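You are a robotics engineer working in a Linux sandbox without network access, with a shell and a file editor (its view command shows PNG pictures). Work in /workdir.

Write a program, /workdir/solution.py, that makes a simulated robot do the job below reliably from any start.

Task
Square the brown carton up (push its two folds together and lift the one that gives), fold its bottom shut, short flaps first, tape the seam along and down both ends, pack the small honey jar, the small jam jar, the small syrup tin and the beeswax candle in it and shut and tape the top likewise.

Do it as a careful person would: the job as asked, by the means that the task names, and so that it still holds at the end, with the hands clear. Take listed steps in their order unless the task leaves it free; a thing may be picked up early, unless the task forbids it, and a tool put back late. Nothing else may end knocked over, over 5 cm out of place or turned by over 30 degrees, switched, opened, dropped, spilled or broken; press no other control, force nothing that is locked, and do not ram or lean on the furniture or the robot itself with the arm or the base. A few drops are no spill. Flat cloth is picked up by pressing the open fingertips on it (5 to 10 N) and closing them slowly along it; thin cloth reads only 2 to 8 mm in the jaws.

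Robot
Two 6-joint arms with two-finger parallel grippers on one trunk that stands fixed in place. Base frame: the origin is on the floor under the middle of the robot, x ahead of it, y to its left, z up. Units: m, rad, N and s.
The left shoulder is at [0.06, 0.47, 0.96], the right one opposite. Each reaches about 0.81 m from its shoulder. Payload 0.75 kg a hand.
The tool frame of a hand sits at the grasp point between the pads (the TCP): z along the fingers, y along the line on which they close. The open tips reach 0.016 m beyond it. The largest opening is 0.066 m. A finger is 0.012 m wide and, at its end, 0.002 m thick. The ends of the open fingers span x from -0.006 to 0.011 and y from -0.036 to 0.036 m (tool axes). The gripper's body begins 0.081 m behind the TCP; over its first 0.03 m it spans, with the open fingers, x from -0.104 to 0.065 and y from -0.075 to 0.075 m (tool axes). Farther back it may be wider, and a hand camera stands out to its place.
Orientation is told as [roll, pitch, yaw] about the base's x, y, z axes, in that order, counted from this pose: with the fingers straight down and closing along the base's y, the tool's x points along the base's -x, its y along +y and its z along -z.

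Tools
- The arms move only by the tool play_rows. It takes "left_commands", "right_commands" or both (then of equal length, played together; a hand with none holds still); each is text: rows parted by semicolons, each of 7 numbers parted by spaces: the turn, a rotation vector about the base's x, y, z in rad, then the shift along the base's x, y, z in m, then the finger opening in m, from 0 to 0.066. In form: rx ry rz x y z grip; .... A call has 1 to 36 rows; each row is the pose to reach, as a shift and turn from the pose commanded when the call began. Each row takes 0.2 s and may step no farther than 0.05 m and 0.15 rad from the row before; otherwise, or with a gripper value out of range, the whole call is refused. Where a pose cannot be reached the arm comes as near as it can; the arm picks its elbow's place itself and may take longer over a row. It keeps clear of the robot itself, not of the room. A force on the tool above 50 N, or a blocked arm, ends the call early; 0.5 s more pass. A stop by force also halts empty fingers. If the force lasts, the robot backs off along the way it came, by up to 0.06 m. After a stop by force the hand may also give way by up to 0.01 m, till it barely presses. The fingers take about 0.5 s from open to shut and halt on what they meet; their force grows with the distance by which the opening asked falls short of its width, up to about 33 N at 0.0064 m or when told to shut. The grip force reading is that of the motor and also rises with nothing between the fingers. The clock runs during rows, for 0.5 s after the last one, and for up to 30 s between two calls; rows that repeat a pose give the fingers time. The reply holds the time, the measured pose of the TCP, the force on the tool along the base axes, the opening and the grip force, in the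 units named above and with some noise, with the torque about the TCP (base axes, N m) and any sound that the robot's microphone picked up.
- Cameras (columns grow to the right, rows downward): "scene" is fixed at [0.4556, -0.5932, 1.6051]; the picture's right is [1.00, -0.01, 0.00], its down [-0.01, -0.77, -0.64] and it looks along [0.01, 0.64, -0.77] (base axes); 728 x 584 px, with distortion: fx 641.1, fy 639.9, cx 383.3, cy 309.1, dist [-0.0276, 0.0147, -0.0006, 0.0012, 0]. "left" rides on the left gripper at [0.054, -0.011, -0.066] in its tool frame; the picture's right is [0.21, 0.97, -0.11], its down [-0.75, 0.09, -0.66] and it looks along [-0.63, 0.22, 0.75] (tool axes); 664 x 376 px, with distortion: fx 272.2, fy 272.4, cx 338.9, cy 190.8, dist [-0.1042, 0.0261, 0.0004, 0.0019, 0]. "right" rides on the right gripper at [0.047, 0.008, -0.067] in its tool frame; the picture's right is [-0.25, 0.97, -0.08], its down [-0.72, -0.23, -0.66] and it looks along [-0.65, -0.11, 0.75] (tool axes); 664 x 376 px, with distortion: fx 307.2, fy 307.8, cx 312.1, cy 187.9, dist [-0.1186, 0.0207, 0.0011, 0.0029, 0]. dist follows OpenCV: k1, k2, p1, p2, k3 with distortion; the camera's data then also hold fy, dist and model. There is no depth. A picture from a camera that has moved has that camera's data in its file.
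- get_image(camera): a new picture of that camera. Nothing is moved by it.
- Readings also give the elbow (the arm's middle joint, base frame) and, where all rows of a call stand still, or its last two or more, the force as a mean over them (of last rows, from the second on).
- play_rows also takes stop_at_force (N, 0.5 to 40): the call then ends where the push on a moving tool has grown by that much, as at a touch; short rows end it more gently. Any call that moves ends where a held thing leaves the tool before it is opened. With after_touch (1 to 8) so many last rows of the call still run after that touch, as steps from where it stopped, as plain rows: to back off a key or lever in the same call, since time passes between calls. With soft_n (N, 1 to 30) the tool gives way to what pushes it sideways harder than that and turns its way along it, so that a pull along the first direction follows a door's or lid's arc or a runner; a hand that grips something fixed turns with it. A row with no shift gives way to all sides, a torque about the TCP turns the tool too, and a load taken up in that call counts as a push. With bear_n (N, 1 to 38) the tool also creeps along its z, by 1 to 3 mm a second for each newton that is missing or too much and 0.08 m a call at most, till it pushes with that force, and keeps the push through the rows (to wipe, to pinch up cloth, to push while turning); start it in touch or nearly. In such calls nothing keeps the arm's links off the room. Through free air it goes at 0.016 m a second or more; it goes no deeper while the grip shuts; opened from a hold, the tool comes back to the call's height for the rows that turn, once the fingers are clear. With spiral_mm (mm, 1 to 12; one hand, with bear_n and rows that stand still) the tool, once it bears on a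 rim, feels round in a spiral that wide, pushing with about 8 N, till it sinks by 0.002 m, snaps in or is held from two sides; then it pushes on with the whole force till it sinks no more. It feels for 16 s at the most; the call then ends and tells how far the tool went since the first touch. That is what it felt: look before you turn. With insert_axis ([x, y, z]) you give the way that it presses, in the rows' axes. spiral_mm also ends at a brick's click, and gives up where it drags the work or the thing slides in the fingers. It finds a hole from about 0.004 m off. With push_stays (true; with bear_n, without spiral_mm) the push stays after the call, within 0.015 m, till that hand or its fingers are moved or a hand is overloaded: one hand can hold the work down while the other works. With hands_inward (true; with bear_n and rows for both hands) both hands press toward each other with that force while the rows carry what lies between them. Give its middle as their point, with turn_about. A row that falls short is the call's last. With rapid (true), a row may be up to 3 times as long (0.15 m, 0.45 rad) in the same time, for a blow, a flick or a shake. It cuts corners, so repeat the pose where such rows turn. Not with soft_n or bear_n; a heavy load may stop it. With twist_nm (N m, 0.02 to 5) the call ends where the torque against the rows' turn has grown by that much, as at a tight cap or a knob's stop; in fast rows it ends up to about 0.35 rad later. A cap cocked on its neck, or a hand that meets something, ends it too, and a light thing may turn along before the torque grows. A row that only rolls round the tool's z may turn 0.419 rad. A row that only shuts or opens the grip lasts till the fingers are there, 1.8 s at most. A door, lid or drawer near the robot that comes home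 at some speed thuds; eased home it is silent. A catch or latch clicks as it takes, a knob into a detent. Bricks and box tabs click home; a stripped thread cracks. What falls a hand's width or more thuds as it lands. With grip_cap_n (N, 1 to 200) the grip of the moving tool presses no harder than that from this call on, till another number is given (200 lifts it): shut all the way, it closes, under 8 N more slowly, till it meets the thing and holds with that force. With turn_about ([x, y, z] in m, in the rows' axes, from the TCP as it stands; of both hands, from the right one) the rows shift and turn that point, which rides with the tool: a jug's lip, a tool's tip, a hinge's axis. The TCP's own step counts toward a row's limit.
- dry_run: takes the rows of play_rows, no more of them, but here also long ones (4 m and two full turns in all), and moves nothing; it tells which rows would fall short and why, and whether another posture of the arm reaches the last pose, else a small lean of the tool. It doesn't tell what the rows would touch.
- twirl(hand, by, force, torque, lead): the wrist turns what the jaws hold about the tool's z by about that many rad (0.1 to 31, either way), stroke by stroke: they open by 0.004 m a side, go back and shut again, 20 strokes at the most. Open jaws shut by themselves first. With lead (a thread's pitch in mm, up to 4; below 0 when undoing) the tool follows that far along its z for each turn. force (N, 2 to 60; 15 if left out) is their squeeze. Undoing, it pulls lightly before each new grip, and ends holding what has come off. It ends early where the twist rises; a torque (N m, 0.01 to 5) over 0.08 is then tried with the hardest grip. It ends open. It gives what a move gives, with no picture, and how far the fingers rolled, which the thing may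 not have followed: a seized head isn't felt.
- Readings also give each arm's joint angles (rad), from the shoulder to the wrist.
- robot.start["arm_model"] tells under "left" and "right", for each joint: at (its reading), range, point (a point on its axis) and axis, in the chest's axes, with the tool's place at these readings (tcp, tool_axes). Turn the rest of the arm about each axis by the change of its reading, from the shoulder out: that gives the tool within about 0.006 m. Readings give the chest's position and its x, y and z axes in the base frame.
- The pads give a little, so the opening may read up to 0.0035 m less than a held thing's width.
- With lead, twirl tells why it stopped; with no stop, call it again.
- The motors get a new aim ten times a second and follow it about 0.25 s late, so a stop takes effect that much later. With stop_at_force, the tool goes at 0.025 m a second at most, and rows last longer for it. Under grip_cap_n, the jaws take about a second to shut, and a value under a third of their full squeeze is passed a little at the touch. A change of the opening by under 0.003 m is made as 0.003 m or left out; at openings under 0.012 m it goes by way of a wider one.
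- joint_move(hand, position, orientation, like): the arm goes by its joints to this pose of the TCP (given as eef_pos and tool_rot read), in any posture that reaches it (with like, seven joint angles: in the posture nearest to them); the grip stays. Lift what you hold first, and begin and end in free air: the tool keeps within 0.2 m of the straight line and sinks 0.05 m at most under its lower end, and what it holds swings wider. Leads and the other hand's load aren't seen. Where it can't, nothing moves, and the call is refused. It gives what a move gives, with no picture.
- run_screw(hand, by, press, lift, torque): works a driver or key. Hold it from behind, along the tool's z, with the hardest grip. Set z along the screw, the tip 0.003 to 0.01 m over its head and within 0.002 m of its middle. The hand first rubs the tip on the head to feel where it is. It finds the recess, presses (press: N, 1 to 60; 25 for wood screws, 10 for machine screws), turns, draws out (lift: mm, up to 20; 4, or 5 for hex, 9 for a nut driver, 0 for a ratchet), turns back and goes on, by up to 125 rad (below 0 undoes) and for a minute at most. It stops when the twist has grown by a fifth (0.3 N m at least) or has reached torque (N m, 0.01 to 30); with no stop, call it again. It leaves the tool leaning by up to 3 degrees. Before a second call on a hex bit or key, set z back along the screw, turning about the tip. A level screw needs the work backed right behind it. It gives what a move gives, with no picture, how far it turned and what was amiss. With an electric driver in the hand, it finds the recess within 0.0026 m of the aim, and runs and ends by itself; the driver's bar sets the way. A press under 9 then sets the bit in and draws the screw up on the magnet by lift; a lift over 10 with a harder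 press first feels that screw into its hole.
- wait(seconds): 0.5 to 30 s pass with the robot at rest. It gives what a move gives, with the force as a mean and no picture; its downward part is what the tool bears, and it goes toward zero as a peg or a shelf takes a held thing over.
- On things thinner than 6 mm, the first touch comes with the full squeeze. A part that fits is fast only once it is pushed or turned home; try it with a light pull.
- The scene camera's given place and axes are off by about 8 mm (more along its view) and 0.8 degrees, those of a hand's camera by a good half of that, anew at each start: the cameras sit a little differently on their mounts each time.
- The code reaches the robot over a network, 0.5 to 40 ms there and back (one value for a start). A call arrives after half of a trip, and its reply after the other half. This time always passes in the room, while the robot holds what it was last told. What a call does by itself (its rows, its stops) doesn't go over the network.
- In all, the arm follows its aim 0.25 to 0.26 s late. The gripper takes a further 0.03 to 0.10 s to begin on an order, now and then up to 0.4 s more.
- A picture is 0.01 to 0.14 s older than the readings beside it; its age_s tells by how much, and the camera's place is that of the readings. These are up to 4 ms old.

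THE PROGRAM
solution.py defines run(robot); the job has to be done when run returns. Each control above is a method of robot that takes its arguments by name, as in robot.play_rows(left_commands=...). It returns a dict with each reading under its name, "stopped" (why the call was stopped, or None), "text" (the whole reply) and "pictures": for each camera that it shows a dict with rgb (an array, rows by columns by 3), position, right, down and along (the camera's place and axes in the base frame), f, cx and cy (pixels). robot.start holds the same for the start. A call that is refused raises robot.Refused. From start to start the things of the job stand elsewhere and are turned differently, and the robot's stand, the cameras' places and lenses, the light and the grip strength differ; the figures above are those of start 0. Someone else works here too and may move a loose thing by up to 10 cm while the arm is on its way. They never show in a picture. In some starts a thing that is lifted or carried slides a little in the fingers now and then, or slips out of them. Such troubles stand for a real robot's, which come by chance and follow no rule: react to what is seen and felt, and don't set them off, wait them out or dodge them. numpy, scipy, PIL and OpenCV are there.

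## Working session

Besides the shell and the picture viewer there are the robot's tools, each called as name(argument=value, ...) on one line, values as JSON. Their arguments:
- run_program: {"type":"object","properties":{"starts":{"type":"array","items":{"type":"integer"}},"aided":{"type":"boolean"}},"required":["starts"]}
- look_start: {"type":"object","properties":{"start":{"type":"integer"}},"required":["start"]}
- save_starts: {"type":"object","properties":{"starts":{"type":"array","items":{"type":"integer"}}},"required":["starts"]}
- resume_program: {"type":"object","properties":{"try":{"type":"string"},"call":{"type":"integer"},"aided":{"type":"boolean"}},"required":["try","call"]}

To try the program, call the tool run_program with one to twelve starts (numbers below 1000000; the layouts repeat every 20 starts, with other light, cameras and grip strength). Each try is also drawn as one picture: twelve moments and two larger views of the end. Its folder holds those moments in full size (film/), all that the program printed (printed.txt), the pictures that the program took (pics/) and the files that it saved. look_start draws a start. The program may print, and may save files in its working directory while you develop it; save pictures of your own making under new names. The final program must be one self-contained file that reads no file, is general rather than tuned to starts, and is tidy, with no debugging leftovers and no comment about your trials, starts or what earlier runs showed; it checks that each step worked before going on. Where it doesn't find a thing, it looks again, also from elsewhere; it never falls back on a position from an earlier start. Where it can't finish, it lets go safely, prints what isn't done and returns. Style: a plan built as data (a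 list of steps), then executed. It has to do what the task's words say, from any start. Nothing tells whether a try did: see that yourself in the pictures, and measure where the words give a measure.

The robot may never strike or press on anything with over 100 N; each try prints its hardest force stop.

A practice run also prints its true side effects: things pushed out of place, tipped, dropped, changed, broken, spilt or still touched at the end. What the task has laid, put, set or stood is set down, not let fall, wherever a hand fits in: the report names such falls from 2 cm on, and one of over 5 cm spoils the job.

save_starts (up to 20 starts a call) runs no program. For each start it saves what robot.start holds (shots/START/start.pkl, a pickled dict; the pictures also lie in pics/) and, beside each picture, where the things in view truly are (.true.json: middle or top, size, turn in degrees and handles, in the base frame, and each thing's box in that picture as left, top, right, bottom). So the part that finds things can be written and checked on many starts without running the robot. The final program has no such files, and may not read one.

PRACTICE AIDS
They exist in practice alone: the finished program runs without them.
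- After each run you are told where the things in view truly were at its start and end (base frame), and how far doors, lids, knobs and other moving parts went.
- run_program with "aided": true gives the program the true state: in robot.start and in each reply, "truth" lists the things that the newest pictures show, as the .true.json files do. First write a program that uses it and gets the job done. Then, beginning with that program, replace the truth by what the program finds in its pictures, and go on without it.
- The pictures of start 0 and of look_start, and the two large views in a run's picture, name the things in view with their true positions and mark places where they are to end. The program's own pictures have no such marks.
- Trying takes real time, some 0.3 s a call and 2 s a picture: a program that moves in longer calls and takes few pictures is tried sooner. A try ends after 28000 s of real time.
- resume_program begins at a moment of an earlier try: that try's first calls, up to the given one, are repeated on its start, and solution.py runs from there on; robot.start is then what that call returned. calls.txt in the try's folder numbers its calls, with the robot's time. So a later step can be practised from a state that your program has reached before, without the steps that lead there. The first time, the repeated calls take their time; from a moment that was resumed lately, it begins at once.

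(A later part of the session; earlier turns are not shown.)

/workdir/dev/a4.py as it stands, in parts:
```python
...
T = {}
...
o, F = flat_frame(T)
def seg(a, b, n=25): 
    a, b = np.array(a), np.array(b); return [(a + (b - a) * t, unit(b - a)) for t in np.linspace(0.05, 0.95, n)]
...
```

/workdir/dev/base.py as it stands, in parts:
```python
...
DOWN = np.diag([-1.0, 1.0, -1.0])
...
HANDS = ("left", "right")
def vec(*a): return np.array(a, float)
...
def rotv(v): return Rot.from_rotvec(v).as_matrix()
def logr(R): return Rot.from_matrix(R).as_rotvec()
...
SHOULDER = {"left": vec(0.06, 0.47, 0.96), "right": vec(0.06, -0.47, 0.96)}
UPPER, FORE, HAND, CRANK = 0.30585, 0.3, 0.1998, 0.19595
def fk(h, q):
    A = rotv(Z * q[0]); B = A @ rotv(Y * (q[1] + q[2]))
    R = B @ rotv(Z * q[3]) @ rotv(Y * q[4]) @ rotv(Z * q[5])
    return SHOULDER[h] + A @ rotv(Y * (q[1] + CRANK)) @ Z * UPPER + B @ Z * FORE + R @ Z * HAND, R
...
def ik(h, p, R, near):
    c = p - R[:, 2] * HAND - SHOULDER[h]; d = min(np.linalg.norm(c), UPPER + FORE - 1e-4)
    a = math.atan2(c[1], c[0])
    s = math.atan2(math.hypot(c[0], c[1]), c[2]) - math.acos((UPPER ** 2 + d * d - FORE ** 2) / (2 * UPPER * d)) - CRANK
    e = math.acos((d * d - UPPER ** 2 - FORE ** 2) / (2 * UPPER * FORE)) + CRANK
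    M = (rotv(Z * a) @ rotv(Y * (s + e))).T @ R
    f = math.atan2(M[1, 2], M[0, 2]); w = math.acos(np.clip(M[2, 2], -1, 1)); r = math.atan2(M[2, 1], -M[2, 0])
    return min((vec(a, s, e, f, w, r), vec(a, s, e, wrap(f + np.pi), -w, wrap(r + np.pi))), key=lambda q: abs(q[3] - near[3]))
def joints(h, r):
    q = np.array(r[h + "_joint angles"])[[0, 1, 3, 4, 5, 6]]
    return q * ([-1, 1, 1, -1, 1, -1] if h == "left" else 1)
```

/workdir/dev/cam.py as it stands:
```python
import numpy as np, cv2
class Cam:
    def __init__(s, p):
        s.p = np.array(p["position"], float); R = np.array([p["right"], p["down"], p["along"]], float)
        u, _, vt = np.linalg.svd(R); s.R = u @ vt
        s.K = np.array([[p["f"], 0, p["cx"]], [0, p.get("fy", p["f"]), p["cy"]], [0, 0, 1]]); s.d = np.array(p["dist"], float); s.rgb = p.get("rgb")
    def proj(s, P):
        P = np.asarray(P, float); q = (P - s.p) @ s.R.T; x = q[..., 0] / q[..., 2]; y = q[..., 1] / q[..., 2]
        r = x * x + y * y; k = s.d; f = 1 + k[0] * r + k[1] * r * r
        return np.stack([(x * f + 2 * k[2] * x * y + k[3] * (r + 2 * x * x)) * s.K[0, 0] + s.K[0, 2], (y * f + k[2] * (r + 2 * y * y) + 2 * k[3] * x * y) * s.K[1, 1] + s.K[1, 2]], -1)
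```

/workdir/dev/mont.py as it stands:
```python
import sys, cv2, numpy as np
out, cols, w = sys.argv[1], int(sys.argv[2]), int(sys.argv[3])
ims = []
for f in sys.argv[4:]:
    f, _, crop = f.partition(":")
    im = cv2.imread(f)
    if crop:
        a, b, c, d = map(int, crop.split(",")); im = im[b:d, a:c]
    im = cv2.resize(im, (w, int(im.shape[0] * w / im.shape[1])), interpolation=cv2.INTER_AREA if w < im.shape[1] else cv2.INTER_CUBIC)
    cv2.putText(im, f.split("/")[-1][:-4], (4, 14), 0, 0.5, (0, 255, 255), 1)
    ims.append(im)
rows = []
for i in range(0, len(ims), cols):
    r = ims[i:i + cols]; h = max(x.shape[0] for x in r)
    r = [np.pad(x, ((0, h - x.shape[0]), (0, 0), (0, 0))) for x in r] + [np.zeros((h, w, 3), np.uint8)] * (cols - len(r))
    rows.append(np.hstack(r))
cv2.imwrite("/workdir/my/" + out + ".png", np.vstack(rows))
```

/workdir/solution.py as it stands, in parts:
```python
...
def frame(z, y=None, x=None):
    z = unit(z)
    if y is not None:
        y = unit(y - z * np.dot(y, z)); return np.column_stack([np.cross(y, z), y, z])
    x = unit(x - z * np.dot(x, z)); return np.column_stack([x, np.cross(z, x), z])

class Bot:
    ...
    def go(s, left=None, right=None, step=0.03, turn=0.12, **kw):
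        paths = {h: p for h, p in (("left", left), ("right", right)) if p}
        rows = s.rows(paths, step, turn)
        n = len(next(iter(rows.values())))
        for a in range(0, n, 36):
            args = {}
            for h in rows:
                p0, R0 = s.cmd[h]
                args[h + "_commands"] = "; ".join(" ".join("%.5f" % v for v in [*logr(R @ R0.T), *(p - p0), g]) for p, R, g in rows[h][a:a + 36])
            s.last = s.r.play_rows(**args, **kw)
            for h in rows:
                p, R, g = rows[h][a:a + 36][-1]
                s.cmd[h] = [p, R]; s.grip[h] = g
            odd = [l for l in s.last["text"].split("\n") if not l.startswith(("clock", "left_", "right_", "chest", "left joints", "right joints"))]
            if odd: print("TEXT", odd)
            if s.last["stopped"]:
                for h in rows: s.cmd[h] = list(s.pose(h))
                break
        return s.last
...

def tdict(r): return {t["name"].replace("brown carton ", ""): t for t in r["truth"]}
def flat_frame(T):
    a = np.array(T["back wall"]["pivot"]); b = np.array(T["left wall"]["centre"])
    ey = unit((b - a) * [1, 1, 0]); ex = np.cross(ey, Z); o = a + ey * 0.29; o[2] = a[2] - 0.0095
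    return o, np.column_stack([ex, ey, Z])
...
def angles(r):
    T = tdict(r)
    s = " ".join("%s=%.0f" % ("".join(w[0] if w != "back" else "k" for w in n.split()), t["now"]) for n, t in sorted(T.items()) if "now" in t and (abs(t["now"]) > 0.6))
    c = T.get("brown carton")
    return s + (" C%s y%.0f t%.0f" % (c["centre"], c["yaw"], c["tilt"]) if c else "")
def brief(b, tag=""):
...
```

```bash
cd /workdir/dev; cat > a5.py <<'EOF'
exec(open("a4.py").read().split("out = []")[0])
import sys
S += seg((-.13, -.053, .012), (-.055, -.053, .012), 10)[::1] + seg((.055, -.053, .012), (.13, -.053, .012), 10)
P = o + np.array([s[0] for s in S]) @ F.T; N = np.cross(np.array([s[1] for s in S]), -Z) @ F.T
def torque(h, q):
    def U(q):
        p, R = fk(h, q); B = rotv(Y * (q[1] + q[2]))[2, 2]; e = math.cos(q[1] + CRANK) * UPPER
        return 9.81 * (0.8 * e * 0.7 + 0.75 * (e + 0.13 * B) + 0.72 * (p + R @ vec(-0.02, 0, -0.11))[2])
    return np.array([-(U(q + d * 1e-4) - U(q)) / 1e-4 for d in np.eye(6)])
def obs(v, D, rng):
    I, m, dark = v["I"], v["m"], v["dark"]
    a = D.proj(P); t = D.proj(P + np.cross(N, Z) * 1e-3) - a; n = np.c_[t[:, 1], -t[:, 0]]; n /= np.linalg.norm(n, axis=1)[:, None]; n *= np.sign(((D.proj(P + N * 1e-3) - a) * n).sum(1))[:, None]
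    k = np.arange(-rng, rng + .1, .25); q = a[:, None] + n[:, None] * k[:, None]
    G = mc(I, (q - n[:, None]).transpose(2, 0, 1)[::-1], order=1) - mc(I, (q + n[:, None]).transpose(2, 0, 1)[::-1], order=1)
    j = G.argmax(1); z = q[np.arange(len(j)), j]
    ok = (G.max(1) > 12) & (mc(dark, z.T[::-1], order=0, cval=1) == 0) & (mc(m, (z - 4 * n).T[::-1], order=0) > 0) & (z > 4).all(1) & (z < [659, 371]).all(1) & (((P - D.p) @ D.R[2]) > 0.55 * np.linalg.norm(P - D.p, axis=1))
    return P[ok], z[ok], n[ok]
for h in HANDS:
    V = []
    for e in L:
        if e["cam"] != h: continue
        C = Cam(e["pic"]); I = cv2.GaussianBlur(C.rgb.astype(np.float32), (0, 0), 0.8); r = e["read"]
        gb = (I[..., 1] - I[..., 2]) / (I.sum(2) + 20); m = ((gb > 0.052) & (gb < 0.16) & (I[..., 1] > 110) & (I[..., 1] > 0.76 * I[..., 0])).astype(np.float32)
        dark = cv2.dilate(((I[..., 0] - I[..., 2] < 18) & (I.max(2) < 125)).astype(np.uint8), np.ones((7, 7)))
        p = np.array(r[h + "_eef_pos"]); R = Rot.from_euler("xyz", r[h + "_tool_rot"]).as_matrix() @ DOWN; q = ik(h, p, R, joints(h, r))
        V.append(dict(C=C, I=I[..., 1].copy(), m=m, dark=dark, p=p, R=R, q=q, tq=torque(h, q)))
    def true(v, x):
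        p, R = fk(h, v["q"] + x[:6] + x[6:12] * v["tq"] + x[12:18] * np.tanh(v["tq"] / 0.05))
        B = rotv(x[24:27]); return SHOULDER[h] + B @ (p - SHOULDER[h]) + x[27:30], B @ R @ rotv(x[18:21])
    def cam(v, x):
        p, R = true(v, x); D = copy.copy(v["C"]); M = R @ v["R"].T; D.p = p + M @ (D.p - v["p"]) + R @ x[21:24]; D.R = D.R @ M.T; return D
    x = np.zeros(30); x[18:21] = np.radians([1.5, -2, -5] if h == "left" else [-4, 1.6, -3]); 
    def solve(x, sig):
        f = lambda x: np.concatenate([((cam(v, x).proj(ob[0]) - ob[1]) * ob[2]).sum(1) for v, ob in zip(V, O)] + [x / sig])
        r = least_squares(f, x * (sig > 1e-5), loss="cauchy", x_scale=sig); return r.x, r
    full = np.r_[[.05] * 6, [.02] * 6, [.01] * 6, [.1] * 3, [.005] * 3, [.02] * 3, [.02] * 3]
    for rng in (20, 12, 8, 4, 3):
        O = [obs(v, cam(v, x), rng) for v in V]; x, r = solve(x, full)
    for name, keep in dict(full=range(30), tool=[*range(18, 24), 27, 28, 29], tooljo=[*range(6), *range(18, 24)], jo=[*range(6), 21, 22, 23], tooljoflex=[*range(12), *range(18, 24)], tooljoplay=[*range(6), *range(12, 24)]).items():
        sig = np.full(30, 1e-7); sig[list(keep)] = full[list(keep)]; y, r = solve(x, sig)
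        d = np.array([true(v, y)[0] - v["p"] for v in V]) * 1000
        print(h, name, len(r.fun), "cost %.0f" % r.cost, "jo", np.degrees(y[:6]).round(1), "flex", np.degrees(y[7:12]).round(1), "play", np.degrees(y[13:18]).round(1), "tool", np.degrees(y[18:21]).round(1), (y[21:24] * 1000).round(0), "base", np.degrees(y[24:27]).round(1), (y[27:] * 1000).round(0), "d", d.mean(0).round(0), d.std(0).round(1))
EOF
time python3 a5.py
```

```text
left full 2022 cost 589 jo [ 1.   0.4 -0.8 -2.1  1.6 -0.6] flex [-0.  -0.  -0.1 -0.2  0.2] play [ 0.  -0.   0.   0.1  0.1] tool [-0.1 -0.2 -2.7] [-4. -7. -1.] base [-0.1 -0.   0.1] [-5. -1. -5.] d [-3.  1.  1.] [2.4 1.2 2.7]
left tool 2022 cost 2027 jo [ 0. -0. -0. -0. -0. -0.] flex [ 0. -0. -0.  0.  0.] play [-0. -0. -0.  0.  0.] tool [-0.7 -0.8 -4.7] [  1. -12.   9.] base [-0.  0.  0.] [-7. -2. 11.] d [-7. -2. 11.] [0. 0. 0.]
left tooljo 2022 cost 644 jo [ 0.8  0.1 -0.3 -2.2  1.3 -0.6] flex [-0.  0.  0.  0.  0.] play [ 0. -0.  0.  0.  0.] tool [-0.2 -0.2 -2.8] [-3. -8. -1.] base [-0.  0.  0.] [-0.  0. -0.] d [-1.  1.  3.] [2.3 1.2 2.9]
left jo 2022 cost 678 jo [ 0.8  0.1 -0.2 -2.2  1.3 -3.4] flex [ 0. -0.  0. -0.  0.] play [ 0. -0.  0. -0.  0.] tool [-0. -0. -0.] [-4. -7. -2.] base [-0.  0.  0.] [-0.  0. -0.] d [-1.  1.  3.] [2.4 1.2 2.9]
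left tooljoflex 2022 cost 627 jo [ 0.9 -0.2  0.1 -2.3  1.5 -0.6] flex [ 0.  -0.1  0.7  0.6  0.4] play [-0.  0.  0.  0.  0.] tool [-0.2 -0.2 -2.9] [-4. -8.  1.] base [-0.  0.  0.] [-0.  0. -0.] d [-1.  1.  4.] [2.4 1.2 2.6]
left tooljoplay 2022 cost 633 jo [ 0.9  0.  -0.2 -2.2  1.3 -0.6] flex [ 0. -0.  0.  0.  0.] play [ 0.  -0.   0.1  0.1  0.2] tool [-0.2 -0.2 -2.9] [-4. -8.  0.] base [-0.  0.  0.] [-0.  0. -0.] d [-1.  1.  4.] [2.4 1.2 2.8]
right full 1078 cost 256 jo [ 0.2  0.6 -0.9  0.3  3.4 -0.5] flex [-0.   0.3  0.9 -0.1  0.7] play [ 0.  -0.  -0.1  0.  -0.2] tool [-1.   0.  -2.4] [ 1.  4. -3.] base [-0.  -0.4  0. ] [11. -2. -1.] d [ 1. -4. -2.] [1.1 3.2 3.3]
right tool 1078 cost 1144 jo [ 0.  0.  0. -0.  0. -0.] flex [-0.  0. -0.  0.  0.] play [ 0.  0. -0.  0.  0.] tool [-3.9 -0.1 -3. ] [ -1. -14.  19.] base [-0. -0.  0.] [-18. -14.   9.] d [-18. -14.   9.] [0. 0. 0.]
right tooljo 1078 cost 407 jo [-0.5  1.8 -1.8 -0.4  3.7 -0.6] flex [-0.  0. -0.  0.  0.] play [ 0. -0. -0. -0.  0.] tool [-1.1 -0.2 -2.8] [ 5.  3. -5.] base [-0. -0. -0.] [ 0.  0. -0.] d [-1. -3. -4.] [1.5 3.2 2.5]
right jo 1078 cost 496 jo [-0.4  1.6 -1.6 -0.4  3.7 -2.7] flex [-0.  0. -0.  0.  0.] play [ 0. -0. -0. -0.  0.] tool [-0. -0. -0.] [ 3.  9. -4.] base [-0. -0. -0.] [ 0.  0. -0.] d [-2. -3. -3.] [1.5 3.2 2.4]
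right tooljoflex 1078 cost 304 jo [-0.5  2.6 -2.8 -0.5  3.5 -0.6] flex [-0.1  0.4 -1.  -0.5 -0.1] play [ 0. -0. -0. -0. -0.] tool [-1.  -0.1 -2.8] [ 3.  3. -5.] base [-0. -0. -0.] [ 0. -0. -0.] d [-1. -3. -4.] [1.5 3.3 2.9]
right tooljoplay 1078 cost 387 jo [-0.5  1.8 -1.7 -0.6  3.6 -0.6] flex [-0.  0. -0.  0. -0.] play [ 0.1 -0.  -0.3 -0.1  0.3] tool [-1.1 -0.1 -2.7] [ 4.  3. -6.] base [-0. -0. -0.] [ 0.  0. -0.] d [-1. -3. -4.] [1.7 3.3 2.5]
real	0m25.323s
user	0m48.413s
sys	0m0.112s
```

```bash
cd /workdir/dev; cat > a6.py <<'EOF'
from base import *; from plot import *; import pickle
J = pickle.load(open("/workdir/runs/006_start7/J.pkl", "rb"))
exec("def torque" + open("a5.py").read().split("def torque")[1].split("def obs")[0])
def jac(h, q):
    p, R = fk(h, q); return np.array([np.r_[(a - p), logr(b @ R.T)] / 1e-5 for a, b in (fk(h, q + d * 1e-5) for d in np.eye(6))]).T
for h in HANDS:
    DQ = []; TQ = []; G = []; JJ = []
    for k, tg, r in J:
        q = joints(h, r); p = np.array(r[h + "_eef_pos"]); R = Rot.from_euler("xyz", r[h + "_tool_rot"]).as_matrix() @ DOWN
        q = ik(h, p, R, q); DQ.append(q - ik(h, *tg[h], q)); JJ.append(jac(h, q)); TQ.append(JJ[-1].T @ np.r_[r[h + "_contact_force"], r[h + "_moment"]]); G.append(torque(h, q))
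    DQ, TQ, G, JJ = map(np.array, (DQ, TQ, G, JJ))
    for j in range(6):
        A = np.c_[TQ[:, j], G[:, 1:], np.ones(len(G))]; c = np.linalg.lstsq(A, DQ[:, j], rcond=None)[0]
        print(h, j, "tq", np.percentile(TQ[:, j], [3, 97]).round(2), "kp %.0f" % (1 / c[0]), c[1:].round(4), "sd %.4f -> %.4f" % (DQ[:, j].std(), (A @ c - DQ[:, j]).std()))
    E = np.einsum("nij,nj->ni", JJ, DQ)
    A = np.concatenate([JJ * TQ[:, None, :], (JJ * G[:, None, :])[:, :, 1:]], 2)
    for nm, sl in (("pos", slice(0, 3)), ("rot", slice(3, 6))):
        a = A[:, sl].reshape(-1, 11); c = np.linalg.lstsq(a, E[:, sl].ravel(), rcond=1e-4)[0]
        print(nm, (1 / c[:6]).round(0), c[6:].round(4), (a @ c - E[:, sl].ravel()).reshape(-1, 3).std(0).round(4))
EOF
python3 a6.py
```

```text
left 0 tq [-1.55  1.64] kp 572 [ 0.0015 -0.0005 -0.0036  0.0359 -0.0128 -0.0045] sd 0.0089 -> 0.0047
left 1 tq [-1.46  1.98] kp 254 [-0.0057  0.0267  0.0315 -0.0205 -0.1308 -0.0409] sd 0.0183 -> 0.0158
left 2 tq [-3.22  3.88] kp 316 [-0.0015 -0.0099 -0.0409 -0.0215 -0.0238  0.0348] sd 0.0133 -> 0.0076
left 3 tq [-0.53  0.74] kp 138 [-0.0039 -0.0266  0.0504 -0.0983 -0.202   0.0963] sd 0.0331 -> 0.0200
left 4 tq [-2.29  2.57] kp -395 [ 0.0035 -0.0027  0.0649  0.0885 -0.0597 -0.0024] sd 0.0195 -> 0.0117
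left 5 tq [-0.06  0.07] kp 97 [ 0.004   0.0267 -0.0595  0.1074  0.2868 -0.104 ] sd 0.0343 -> 0.0212
pos [ 1.28200000e+03  1.10000000e+02 -1.86000000e+02  4.20000000e+01  7.10000000e+01  2.01650143e+15] [-0.0004  0.0019 -0.0014 -0.0132  0.    ] [0.0017 0.0015 0.0024]
rot [ 866.   89. -323.  179. -254.   16.] [ 0.0001  0.0063  0.04    0.0252 -0.0558] [0.0158 0.0118 0.0074]
right 0 tq [-1.06  1.63] kp 2193 [ 0.0022 -0.0219  0.0087  0.006  -0.1009  0.0462] sd 0.0077 -> 0.0046
right 1 tq [-1.28  1.74] kp 339 [-0.0044  0.0475 -0.0482 -0.045   0.2078 -0.1114] sd 0.0183 -> 0.0166
right 2 tq [-3.14  3.54] kp 275 [ 0.0036 -0.039   0.064   0.02   -0.0447  0.0931] sd 0.0155 -> 0.0095
right 3 tq [-0.71  0.44] kp -60 [-0.0081  0.1288  0.0124 -0.0915  0.4082 -0.3195] sd 0.0318 -> 0.0199
right 4 tq [-2.41  2.6 ] kp -278 [-0.0016  0.034  -0.0884  0.0535 -0.0147 -0.0828] sd 0.0234 -> 0.0174
right 5 tq [-0.08  0.05] kp -27 [ 0.0064 -0.1166 -0.0368  0.0768 -0.2824  0.2933] sd 0.0320 -> 0.0217
pos [ 1.69400000e+03  8.70000000e+01 -2.03000000e+02  8.30000000e+01  7.30000000e+01  4.91814989e+14] [-0.0008  0.0018  0.02    0.0032 -0.    ] [0.0017 0.0016 0.0033]
rot [-1118.    70.  -151.   232. -4994.    19.] [ 0.001   0.0056  0.0303  0.0127 -0.0214] [0.0154 0.014  0.0066]
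```

```bash
cd /workdir/dev
cat > p0_core.py <<'EOF'
import math

import cv2
import numpy as np
from scipy.optimize import least_squares
from scipy.spatial.transform import Rotation

X, Y, Z = np.eye(3)
DOWN = np.diag([-1.0, 1.0, -1.0])
HANDS = ("left", "right")
rad, deg = math.radians, math.degrees


class Trouble(Exception):
    """A step did not do what it should."""


# ---------------------------------------------------------------- geometry

def vec(*values):
    return np.array(values, float)


def norm(v):
    return float(np.linalg.norm(v))


def unit(v):
    return np.asarray(v, float) / norm(v)


def wrap(angle):
    return (angle + np.pi) % (2 * np.pi) - np.pi


def rotv(v):
    return cv2.Rodrigues(np.asarray(v, float))[0]


def logr(turn):
    return Rotation.from_matrix(turn).as_rotvec()


def spin(axis, degrees):
    return rotv(axis * rad(degrees))


def heading(v):
    return deg(math.atan2(v[1], v[0]))


def aim(azimuth, tilt, roll=0.0):
    """Tool axes: fingers tilted from straight down toward the azimuth, rolled about themselves."""
    return spin(Z, azimuth) @ spin(-Y, tilt) @ DOWN @ spin(Z, roll)


class Pose:
    """A rigid frame."""

    def __init__(self, p=(0, 0, 0), R=np.eye(3)):
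        self.p, self.R = np.array(p, float), R

    def __matmul__(self, other):
        if isinstance(other, Pose):
            return Pose(self.p + self.R @ other.p, self.R @ other.R)
        return self.p + np.asarray(other, float) @ self.R.T

    def __add__(self, shift):
        return Pose(self.p + shift, self.R)

    def inv(self):
        return Pose(-self.p @ self.R, self.R.T)

    def blend(self, other, share):
        return Pose(self.p + share * (other.p - self.p), rotv(share * logr(other.R @ self.R.T)) @ self.R)


# ---------------------------------------------------------------- arms

UPPER_ARM, FOREARM, WRIST_TO_TCP, CRANK = 0.30585, 0.3, 0.1998, 0.19595
JOINT_LOW = vec(-3.0, -1.75, 0.33, -3.0, -1.80, -3.02)
JOINT_HIGH = vec(3.0, 1.20, 3.05, 3.0, 2.17, 3.02)
JOINT_PACE = vec(0.07, 0.07, 0.08, 0.11, 0.11, 0.13)
OPEN = 0.066
TIP = Pose((0.0025, 0, 0.016))


class Arm:
    """One arm. Its poses are those of the point between the fingertips, as they truly lie."""

    def __init__(self, name, start):
        self.name = name
        self.side = 1 if name == "left" else -1
        self.shoulder = vec(0.06, 0.47 * self.side, 0.96)
        self.errors = np.zeros(12)
        self.read(start)
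        self.hold_here()
        self.grip = min(self.width, OPEN) if start[name + "_gripper_force"] < 4 else 0.0

    def read(self, reply):
        name = self.name
        self.reading = Pose(reply[name + "_eef_pos"],
                            Rotation.from_euler("xyz", reply[name + "_tool_rot"]).as_matrix() @ DOWN)
        near = np.array(reply[name + "_joint angles"])[[0, 1, 3, 4, 5, 6]]
        near[[0, 3, 5]] *= -self.side
        self.q = self.solve(self.reading, near) if abs(near[4]) > 0.3 and near[2] > 0.6 else near
        self.force = np.array(reply[name + "_contact_force"])
        self.width = reply[name + "_grip_width"]

    def hold_here(self):
        self.sent, self.q_sent = self.reading, self.q

    def chain(self, q):
        """The TCP as the motors would read it at these joint angles."""
        waist = rotv(Z * q[0])
        forearm = waist @ rotv(Y * (q[1] + q[2]))
        R = forearm @ rotv(Z * q[3]) @ rotv(Y * q[4]) @ rotv(Z * q[5])
        upper = waist @ vec(math.sin(q[1] + CRANK), 0, math.cos(q[1] + CRANK))
        return Pose(self.shoulder + upper * UPPER_ARM + forearm[:, 2] * FOREARM + R[:, 2] * WRIST_TO_TCP, R)

    def solve(self, tcp, near):
        wrist = tcp.p - tcp.R[:, 2] * WRIST_TO_TCP - self.shoulder
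        d = min(max(norm(wrist), 0.05), UPPER_ARM + FOREARM - 1e-5)
        waist = math.atan2(wrist[1], wrist[0])
        lift = (math.atan2(norm(wrist[:2]), wrist[2]) - CRANK
                - math.acos((UPPER_ARM ** 2 + d * d - FOREARM ** 2) / (2 * UPPER_ARM * d)))
        elbow = CRANK + math.acos((d * d - UPPER_ARM ** 2 - FOREARM ** 2) / (2 * UPPER_ARM * FOREARM))
        M = (rotv(Z * waist) @ rotv(Y * (lift + elbow))).T @ tcp.R
        twist, bend = math.atan2(M[1, 2], M[0, 2]), math.acos(min(1.0, max(-1.0, M[2, 2])))
        roll = math.atan2(M[2, 1], -M[2, 0])
        return min(vec(waist, lift, elbow, twist, bend, roll),
                   vec(waist, lift, elbow, wrap(twist + np.pi), -bend, wrap(roll + np.pi)),
                   key=lambda q: abs(q[3] - near[3]))

    def place(self, q, errors=None):
        """The true fingertip pose at these joint readings."""
        e = self.errors if errors is None else errors
        return self.chain(q + e[:6]) @ Pose(R=rotv(e[6:9])) @ TIP + e[9:12]

    def joints(self, pose, near=np.zeros(6)):
        e = self.errors
        return self.solve((pose + -e[9:12]) @ TIP.inv() @ Pose(R=rotv(-e[6:9])), near) - e[:6]

    def reaches(self, pose, near=np.zeros(6), margin=0.0):
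        q = self.joints(pose, near)
        return bool(np.all(q > JOINT_LOW + margin) and np.all(q < JOINT_HIGH - margin))

    @property
    def pose(self):
        return self.place(self.q)

    @property
    def goal(self):
        return self.place(self.q_sent)


class Body:
    """Both arms, moved through lists of waypoints: poses, openings, or (pose, opening) pairs."""

    def __init__(self, robot):
        self.robot = robot
        self.left, self.right = (Arm(name, robot.start) for name in HANDS)
        self.arms = (self.left, self.right)
        self.reply = robot.start

    def move(self, paths, step=0.03, turn=0.12, by_joints=False, **options):
        """Plays the paths in step with each other; tells whether they ran to their end."""
        rows = {arm: [] for arm in paths}
        now = {arm: (arm.goal, arm.q_sent, arm.grip) for arm in paths}
        for i in range(max(map(len, paths.values()))):
            ends = {}
            for arm, path in paths.items():
                point = path[min(i, len(path) - 1)]
                if not isinstance(point, tuple):
                    point = (point, now[arm][2]) if isinstance(point, Pose) else (now[arm][0], point)
                ends[arm] = point
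            count = max(math.ceil(max(norm(end.p - now[arm][0].p) / step,
                                      norm(logr(end.R @ now[arm][0].R.T)) / turn, 1) - 1e-3)
                        for arm, (end, _) in ends.items())
            for _ in range(8):
                legs = {arm: self.leg(arm, *now[arm][:2], ends[arm][0], count, by_joints) for arm in paths}
                haste = max(self.haste(arm, [now[arm][1]] + leg) for arm, leg in legs.items())
                if haste <= 1:
                    break
                count = math.ceil(count * min(haste, 1.6))
            else:
                raise Trouble("a path passes a posture that the wrist cannot follow")
            for arm, leg in legs.items():
                rows[arm] += [(q, ends[arm][1]) for q in leg]
                now[arm] = (ends[arm][0], leg[-1], ends[arm][1])
        return self.play(rows, **options)

    @staticmethod
    def leg(arm, start, q, end, count, by_joints):
        leg = []
        last = arm.joints(end) if by_joints else None
        for i in range(1, count + 1):
            if by_joints:
                leg.append(q + (last - q) * i / count)
            else:
                leg.append(arm.joints(start.blend(end, i / count), leg[-1] if leg else q))
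            if np.any(leg[-1] < np.minimum(JOINT_LOW, q - 1e-3)) or np.any(leg[-1] > np.maximum(JOINT_HIGH, q + 1e-3)):
                raise Trouble(f"the {arm.name} arm does not reach {end.p.round(3)} (joints {leg[-1].round(2)})")
        return leg

    @staticmethod
    def haste(arm, leg):
        """The largest step of a leg, as a share of what one row may take."""
        poses = [arm.chain(q) for q in leg]
        return max([np.abs(np.diff(leg, axis=0) / (2 * JOINT_PACE)).max()]
                   + [max(norm(b.p - a.p) / 0.047, norm(logr(b.R @ a.R.T)) / 0.143) for a, b in zip(poses, poses[1:])])

    def play(self, rows, **options):
        for first in range(0, len(next(iter(rows.values()))), 36):
            commands = {}
            for arm, path in rows.items():
                origin, lines = arm.sent, []
                for arm.q_sent, arm.grip in path[first:first + 36]:
                    arm.sent = arm.chain(arm.q_sent)
                    numbers = [*logr(arm.sent.R @ origin.R.T), *(arm.sent.p - origin.p), arm.grip]
                    lines.append(" ".join(f"{n:.5f}" for n in numbers))
                commands[arm.name + "_commands"] = "; ".join(lines)
            self.take(self.robot.play_rows(**commands, **options))
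            if self.reply["stopped"]:
                for arm in rows:
                    arm.hold_here()
                return False
        return True

    def take(self, reply):
        self.reply = reply
        for arm in self.arms:
            arm.read(reply)

    def settle(self, targets, tolerance=0.002, tries=3):
        """Trims the commands till the soft arms truly stand at their targets."""
        for _ in range(tries):
            paths = {}
            for arm, target in targets.items():
                shift, turn = target.p - arm.pose.p, logr(target.R @ arm.pose.R.T)
                if norm(shift) > 0.04:
                    raise Trouble(f"the {arm.name} hand is held up")
                if norm(shift) > tolerance or norm(turn) > 12 * tolerance:
                    paths[arm] = [Pose(arm.goal.p + 0.9 * shift, rotv(0.8 * turn) @ arm.goal.R)]
            if not paths:
                return
            self.move(paths)

EOF
cat > dv.py <<'EOF'

np.set_printoptions(suppress=True, linewidth=200)
CAL7 = dict(left=np.r_[np.radians([0.8, 0.1, -0.3, -2.2, 1.3, -0.6, -0.2, -0.2, -2.8]), 0, 0, 0], right=np.r_[np.radians([-0.5, 1.8, -1.8, -0.4, 3.7, -0.6, -1.1, -0.2, -2.8]), 0, 0, 0])
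def tdict(r): return {t["name"].replace("brown carton ", ""): t for t in (r.get("truth") or [])}
def flat_frame(T):
    a = np.array(T["back wall"]["pivot"]); b = np.array(T["left wall"]["centre"])
    ey = unit((b - a) * [1, 1, 0]); ex = np.cross(ey, Z); o = a + ey * 0.29; o[2] = a[2] - 0.0095
    return Pose(o, np.column_stack([ex, ey, Z]))
def angles(r):
    T = tdict(r)
    s = " ".join("%s=%.0f" % ("".join(w[0] if w != "back" else "k" for w in n.split()[:2]), t["now"]) for n, t in sorted(T.items()) if "now" in t and abs(t["now"]) > 1.6 and n not in ("back wall",) and (n != "right wall" or "left wall" not in T))
    c = T.get("brown carton")
    return s + (" C%s y%.0f t%.0f" % (c["centre"], c["yaw"], c["tilt"]) if c else "")
def ints(v): return "(" + ",".join("%d" % round(x) for x in v) + ")"
class Dev(Body):
    def __init__(s, robot, cal=CAL7):
        super().__init__(robot); s.log = []; s.F = Pose()
        for a in s.arms: a.errors = cal[a.name]
    def take(s, reply):
        super().take(reply)
        odd = [l for l in reply["text"].split("\n") if not l.startswith(("clock", "left_", "right_", "chest", "left joints", "right joints"))]
        if odd: print("TEXT", " | ".join(odd)[:150])
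    def say(s, tag="", arms=None):
        print(tag, *["%s%s e%s F%s" % (a.name[0].upper(), ints(s.F.inv() @ a.pose.p * 1000), ints((a.pose.p - a.goal.p) @ s.F.R * 1000), ints(a.force @ s.F.R)) for a in (s.arms if arms is None else arms)], angles(s.reply))
    def pic(s, *cams):
        for cam in cams:
            r = s.robot.get_image(camera=cam)
            s.log.append(dict(cam=cam, pic=r["pictures"][cam], truth=r.get("truth"), read={k: v for k, v in s.reply.items() if k not in ("pictures", "text", "truth")}))
    def save(s):
        import pickle
        pickle.dump(s.log, open("log.pkl", "wb"))
    def shift_item(s, arm, t, to):
        p = np.array(t["centre"]) + Z * -0.005; to = vec(*to, p[2])
        A = Pose(p, aim(heading(p - arm.shoulder), 15)); B = Pose(to, aim(heading(to - arm.shoulder), 15))
        s.move({arm: [(A + Z * 0.09, OPEN)]}, by_joints=True); s.move({arm: [A + Z * -0.008] + [0.0] * 3})
        s.move({arm: [A + Z * 0.12, B + Z * 0.12, B + Z * -0.008] + [OPEN] * 3 + [B + Z * 0.12]})
EOF
cat > e4.py <<'EOF'
def run(robot):
    b = Dev(robot); L, R = b.arms; T = tdict(robot.start); F = b.F = flat_frame(T)
    b.shift_item(L, T["small jam jar"], (0.5, 0.45)); b.shift_item(L, T["small honey jar"], (0.38, 0.45))
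    b.shift_item(R, T["beeswax candle"], (0.66, -0.36))
    P = lambda x, y, z, A: F @ Pose((x, y, z), A)
    AL = aim(-90, 50, 90); AR = aim(90, 30)
    b.move({L: [(P(0, 0.14, 0.12, AL), 0.0)], R: [(P(0, -0.305, 0.12, AR), 0.045)]}, by_joints=True)
    tg = {L: P(0, 0.135, 0.012, AL), R: P(0, -0.305, 0.012, AR)}
    b.move({a: [t] for a, t in tg.items()}); b.settle(tg); b.say("hover"); b.pic("scene")
    for i in range(4):
        b.move({a: [a.goal + Z * -0.005] for a in b.arms}); b.say("dn")
    for i in range(5):
        b.move({L: [L.goal + F.R @ vec(0, -0.004, 0)], R: [R.goal + F.R @ vec(0, 0.005, 0.0012)]}); b.say("in")
    b.pic("right", "scene")
    for a in (5, 10, 20, 40, 60, 80, 90, 105, 120, 105, 90, 75, 60, 45):
        b.move({R: [P(0, -0.12 - 0.155 * math.cos(rad(a)), 0.155 * math.sin(rad(a)), aim(90 - min(a, 90) * 0.0, 30 + min(a, 90) * 0.4))]}, step=0.012); b.say("a%d" % a)
        if a in (20, 90, 120, 45): b.pic("scene")
EOF
./mk p0_core.py dv.py e4.py
```

```text
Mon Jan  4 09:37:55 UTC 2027
```

run_program(starts=[7], aided=true)

```text
start 7: the program ran to its end; ended at 65 s after 43 calls; force stops 1, the hardest at 54 N; side effects: small jam jar was let fall 3 cm into its place; picture: runs/007_start7/film.png
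truly, at the start (base frame, m): brown carton middle [0.435, 0.008, 0.743], turned -102.0 degrees; small honey jar middle [0.351, 0.247, 0.775], turned -174.0 degrees; brown carton inside top [0.392, 0.017, 0.829], turned -102.0 degrees; small jam jar middle [0.483, 0.26, 0.772], turned 170.0 degrees; small syrup tin middle [0.303, -0.389, 0.776], turned 125.0 degrees; beeswax candle middle [0.565, -0.293, 0.77], turned 32.0 degrees; brown carton left bottom flap middle [0.354, 0.061, 0.75], turned to 0.0 degrees (shut 90.0, open 0.0); brown carton front bottom flap middle [0.343, 0.027, 0.743], turned to 0.0 degrees (shut 90.0, open 0.0); brown carton left wall middle [0.442, 0.042, 0.75], turned to 2.0 degrees (shut 90.0, open 0.0); brown carton back bottom flap middle [0.308, -0.139, 0.752], turned to 0.0 degrees (shut 90.0, open 0.0); brown carton right bottom flap middle [0.305, -0.174, 0.746], turned to -0.0 degrees (shut 90.0, open 0.0); brown carton back wall middle [0.4, -0.158, 0.752], turned to 178.0 degrees (shut 90.0, open 0.0); brown carton left top flap middle [0.53, 0.024, 0.75], turned to 0.0 degrees (shut 90.0, open 0.0); brown carton right wall middle [0.393, -0.193, 0.746], turned to 2.0 degrees (shut 90.0, open 0.0); brown carton front top flap middle [0.527, -0.011, 0.743], turned to 0.0 degrees (shut 90.0, open 0.0); brown carton back top flap middle [0.492, -0.178, 0.752], turned to 0.0 degrees (shut 90.0, open 0.0)
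truly, at the end (base frame, m): brown carton middle [0.44, 0.017, 0.743], turned -103.0 degrees; small honey jar middle [0.378, 0.45, 0.775], turned -140.0 degrees; brown carton inside top [0.396, 0.027, 0.829], turned -103.0 degrees; small jam jar middle [0.495, 0.454, 0.772], turned -167.0 degrees; small syrup tin middle [0.303, -0.389, 0.776], turned 125.0 degrees; beeswax candle middle [0.662, -0.359, 0.77], turned 22.0 degrees; brown carton left wall middle [0.448, 0.052, 0.75], turned to 2.0 degrees (shut 90.0, open 0.0); brown carton right wall middle [0.393, -0.183, 0.746], turned to 2.0 degrees (shut 90.0, open 0.0); brown carton left bottom flap middle [0.36, 0.072, 0.75], turned to 0.0 degrees (shut 90.0, open 0.0); brown carton back wall middle [0.401, -0.148, 0.752], turned to 178.0 degrees (shut 90.0, open 0.0); brown carton left top flap middle [0.535, 0.031, 0.75], turned to 0.0 degrees (shut 90.0, open 0.0); brown carton right top flap middle [0.481, -0.203, 0.746], turned to -0.0 degrees (shut 90.0, open 0.0); brown carton right bottom flap middle [0.306, -0.162, 0.746], turned to -0.0 degrees (shut 90.0, open 0.0); brown carton back top flap middle [0.493, -0.169, 0.752], turned to 0.0 degrees (shut 90.0, open 0.0); brown carton front bottom flap middle [0.348, 0.039, 0.743], turned to 0.0 degrees (shut 90.0, open 0.0); brown carton front top flap middle [0.531, -0.004, 0.743], turned to 0.0 degrees (shut 90.0, open 0.0)
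truly, parts that move: brown carton left bottom flap turns from 90 (shut) to 0 (open) degrees: 0 at the start, 0 to 0 on the way, 0 at the end; brown carton front bottom flap turns from 90 (shut) to 0 (open) degrees: 0 at the start, 0 to 0 on the way, 0 at the end; brown carton left wall turns from 90 (shut) to 0 (open) degrees: 2 at the start, 2 to 2 on the way, 2 at the end; brown carton back bottom flap turns from 90 (shut) to 0 (open) degrees: 0 at the start, 0 to 0 on the way, 0 at the end; brown carton right bottom flap turns from 90 (shut) to 0 (open) degrees: -0 at the start, -0 to -0 on the way, -0 at the end; brown carton back wall turns from 90 (shut) to 0 (open) degrees: 178 at the start, 178 to 178 on the way, 178 at the end; brown carton left top flap turns from 90 (shut) to 0 (open) degrees: 0 at the start, 0 to 0 on the way, 0 at the end; brown carton right wall turns from 90 (shut) to 0 (open) degrees: 2 at the start, 2 to 2 on the way, 2 at the end
N (the readings are from after the 
in L(0,133,0) e(0,0,0) F(-2,1,4) R(0,-307,-1) e(0,0,0) F(-3,-5,7) lw=2 C[0.435, 0.008, 0.743] y-102 t0
TEXT stops so far: 1, the hardest at 54 N
in L(0,133,1) e(0,4,1) F(0,1,0) R(0,-306,-1) e(1,-5,-1) F(-4,-10,8) lw=2 C[0.435, 0.008, 0.743] y-102 t0
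TEXT stops so far: 1, the hardest at 54 N
in L(0,131,0) e(0,6,0) F(-6,7,5) R(1,-306,-1) e(1,-9,-2) F(-7,-18,12) lw=2 C[0.435, 0.008, 0.743] y-102 t0
TEXT stops so far: 1, the hardest at 54 N
a5 L(0,131,1) e(1,6,0) F(-5,6,6) R(-2,-281,5) e(-2,-7,-8) F(-2,-9,-2) lw=2 C[0.44, 0.018, 0.743] y-103 t0
TEXT stops so far: 1, the hardest at 54 N
a10 L(1,131,1) e(1,5,0) F(-6,5,4) R(-2,-274,18) e(-2,-2,-9) F(3,3,-6) lw=2 C[0.44, 0.017, 0.743] y-103 t0
TEXT stops so far: 1, the hardest at 54 N
a20 L(1,131,1) e(1,5,0) F(-5,6,5) R(0,-266,45) e(0,0,-8) F(4,3,-5) lw=2 C[0.44, 0.017, 0.743] y-103 t0
TEXT stops so far: 1, the hardest at 54 N
a40 L(1,131,1) e(1,5,0) F(-6,5,4) R(-2,-241,88) e(-2,-3,-11) F(-1,-1,-5) lw=2 C[0.44, 0.017, 0.743] y-103 t0
TEXT stops so far: 1, the hardest at 54 N
a60 L(1,131,1) e(1,5,0) F(-6,5,4) R(0,-200,120) e(0,-3,-14) F(0,-1,-6) lw=2 C[0.44, 0.017, 0.743] y-103 t0
TEXT stops so far: 1, the hardest at 54 N
a80 L(1,131,1) e(1,5,0) F(-5,5,4) R(2,-149,151) e(2,-2,-1) F(-4,-5,2) lw=2 C[0.44, 0.017, 0.743] y-103 t0
TEXT stops so far: 1, the hardest at 54 N
a90 L(1,131,1) e(1,5,0) F(-6,4,4) R(2,-122,153) e(2,-2,-2) F(-5,-5,3) lw=2 C[0.44, 0.017, 0.743] y-103 t0
TEXT stops so far: 1, the hardest at 54 N
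a105 L(1,131,1) e(1,5,0) F(-5,6,3) R(2,-80,147) e(2,0,-2) F(-5,-6,3) lw=2 C[0.44, 0.017, 0.743] y-103 t0
TEXT stops so far: 1, the hardest at 54 N
a120 L(1,131,1) e(1,5,0) F(-5,5,4) R(2,-45,131) e(2,-2,-3) F(-4,-6,4) lw=2 C[0.44, 0.017, 0.743] y-103 t0
TEXT stops so far: 1, the hardest at 54 N
a105 L(1,131,1) e(1,5,0) F(-5,7,4) R(3,-78,133) e(3,1,-17) F(6,7,-6) lw=2 C[0.44, 0.017, 0.743] y-103 t0
TEXT stops so far: 1, the hardest at 54 N
a90 L(1,131,1) e(1,5,0) F(-5,5,4) R(3,-118,141) e(3,2,-14) F(5,7,-6) lw=2 C[0.44, 0.017, 0.743] y-103 t0
TEXT stops so far: 1, the hardest at 54 N
a75 L(1,131,1) e(1,5,0) F(-5,6,4) R(2,-157,139) e(2,3,-11) F(6,5,-5) lw=2 C[0.44, 0.017, 0.743] y-103 t0
TEXT stops so far: 1, the hardest at 54 N
a60 L(1,131,1) e(1,5,0) F(-5,5,5) R(1,-195,125) e(1,3,-9) F(6,5,-5) lw=2 C[0.44, 0.017, 0.743] y-103 t0
TEXT stops so far: 1, the hardest at 54 N
a45 L(1,131,1) e(1,5,0) F(-5,5,4) R(1,-227,102) e(1,2,-7) F(7,4,-5) lw=2 C[0.44, 0.017, 0.743] y-103 t0
```

```bash
cd /workdir/runs/007_start7; head -9 printed.txt; python3 /workdir/dev/mont.py a 1 900 $(ls pics/*right.png | tail -1):100,40,600,260; sed -i 's/"right joints"))\]/"right joints", "stops so"))]/' /workdir/dev/dv.py
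```

```text
hover L(-1,134,11) e(-7,0,3) F(-9,2,5) R(1,-306,12) e(0,-2,8) F(2,0,3) lw=2 C[0.435, 0.008, 0.743] y-102 t0
dn L(-1,133,7) e(-7,0,3) F(-8,2,5) R(0,-306,7) e(0,-2,9) F(2,0,4) lw=2 C[0.435, 0.008, 0.743] y-102 t0
dn L(-1,133,3) e(-8,0,4) F(-8,1,5) R(-1,-307,1) e(-1,-3,8) F(-1,0,3) lw=2 C[0.435, 0.008, 0.743] y-102 t0
dn L(-1,134,1) e(-7,0,7) F(-12,5,11) R(-1,-307,-2) e(-2,-2,10) F(-2,-3,7) lw=2 C[0.435, 0.008, 0.743] y-102 t0
dn L(0,133,0) e(-6,0,11) F(-20,8,19) R(0,-306,-2) e(-1,-2,15) F(-8,-13,28) lw=2 C[0.435, 0.008, 0.743] y-102 t0
in L(0,133,0) e(-6,4,11) F(-24,13,21) R(0,-307,-2) e(-1,-7,14) F(-9,-19,26) lw=2 C[0.435, 0.008, 0.743] y-102 t0
in L(0,133,0) e(-6,8,11) F(-23,17,22) R(0,-306,-2) e(-1,-12,12) F(-11,-27,32) lw=2 C[0.435, 0.008, 0.743] y-102 t0
TEXT stops so far: 1, the hardest at 54 N | stopped in row 1 (right hand): the force on the tool passed its limit at 54 N (the readings are from after the 
in L(0,133,0) e(0,0,0) F(-2,1,4) R(0,-307,-1) e(0,0,0) F(-3,-5,7) lw=2 C[0.435, 0.008, 0.743] y-102 t0
```

View /workdir/my/a.png

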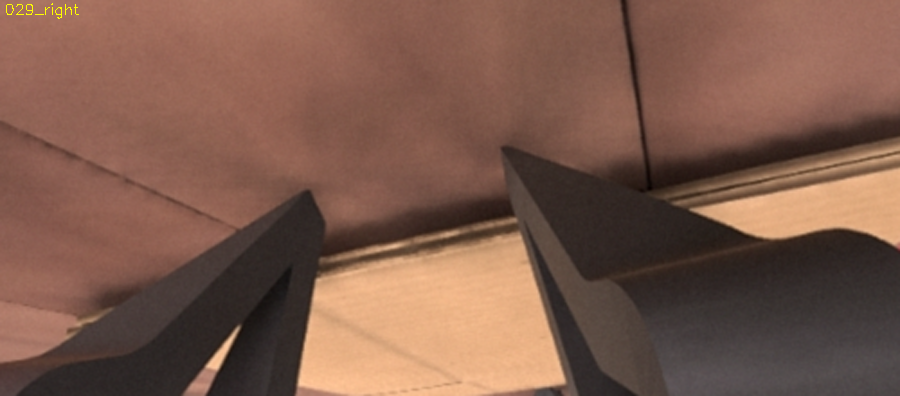

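```bash
cd /workdir/dev
python3 - <<'EOF'
s=open('dv.py').read()
s=s.replace('''B + Z * -0.008] + [OPEN] * 3 + [B + Z * 0.12]})''','''B + Z * -0.008]}); s.move({arm: [OPEN] * 3 + [B + Z * 0.12]})''').replace('''[A + Z * -0.008] + [0.0] * 3})''','''[A + Z * -0.008]}); s.move({arm: [0.0] * 3})''')
s=s.replace('''" C%s y%.0f t%.0f" % (c["centre"], c["yaw"], c["tilt"])''','''" C%s y%.0f t%.0f" % (ints(F.inv() @ np.array(c["centre"]) * 1000), c["yaw"], c["tilt"])''').replace("def angles(r):","def angles(r, F):").replace("angles(s.reply)","angles(s.reply, s.F)")
open('dv.py','w').write(s)
EOF
cat > e4.py <<'EOF'
def run(robot):
    b = Dev(robot); L, R = b.arms; T = tdict(robot.start); F = b.F = flat_frame(T)
    b.shift_item(L, T["small jam jar"], (0.5, 0.45)); b.shift_item(L, T["small honey jar"], (0.38, 0.45))
    b.shift_item(R, T["beeswax candle"], (0.66, -0.36))
    P = lambda x, y, z, A: F @ Pose((x, y, z), A)
    AL = aim(-90, 55, 90); AR = aim(90, 30, -90)
    b.move({L: [(P(0, 0.14, 0.12, AL), 0.0)], R: [(P(0, -0.30, 0.12, AR), 0.0)]}, by_joints=True)
    tg = {L: P(0, 0.13, 0.012, AL), R: P(0, -0.30, 0.012, AR)}
    b.move({a: [t] for a, t in tg.items()}); b.settle(tg); b.say("hover")
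    b.move({L: [L.goal + Z * -0.014], R: [R.goal + Z * -0.008]}); b.say("dn")
    for i in range(4):
        b.move({R: [R.goal + F.R @ vec(0, 0.007, 0.0005)]}); b.say("in")
    b.pic("right", "scene")
    for a in (5, 10, 20, 40, 60, 80, 90, 105, 115, 105, 90, 75, 60, 45):
        b.move({R: [P(0, -0.11 - 0.158 * math.cos(rad(a)), 0.158 * math.sin(rad(a)), aim(90, 30 + min(a, 90) * 0.4, -90))]}, step=0.012); b.say("a%d" % a, [R])
        if a in (20, 90, 115, 45): b.pic("scene")
EOF
./mk p0_core.py dv.py e4.py
```

```text
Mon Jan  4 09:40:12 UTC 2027
```

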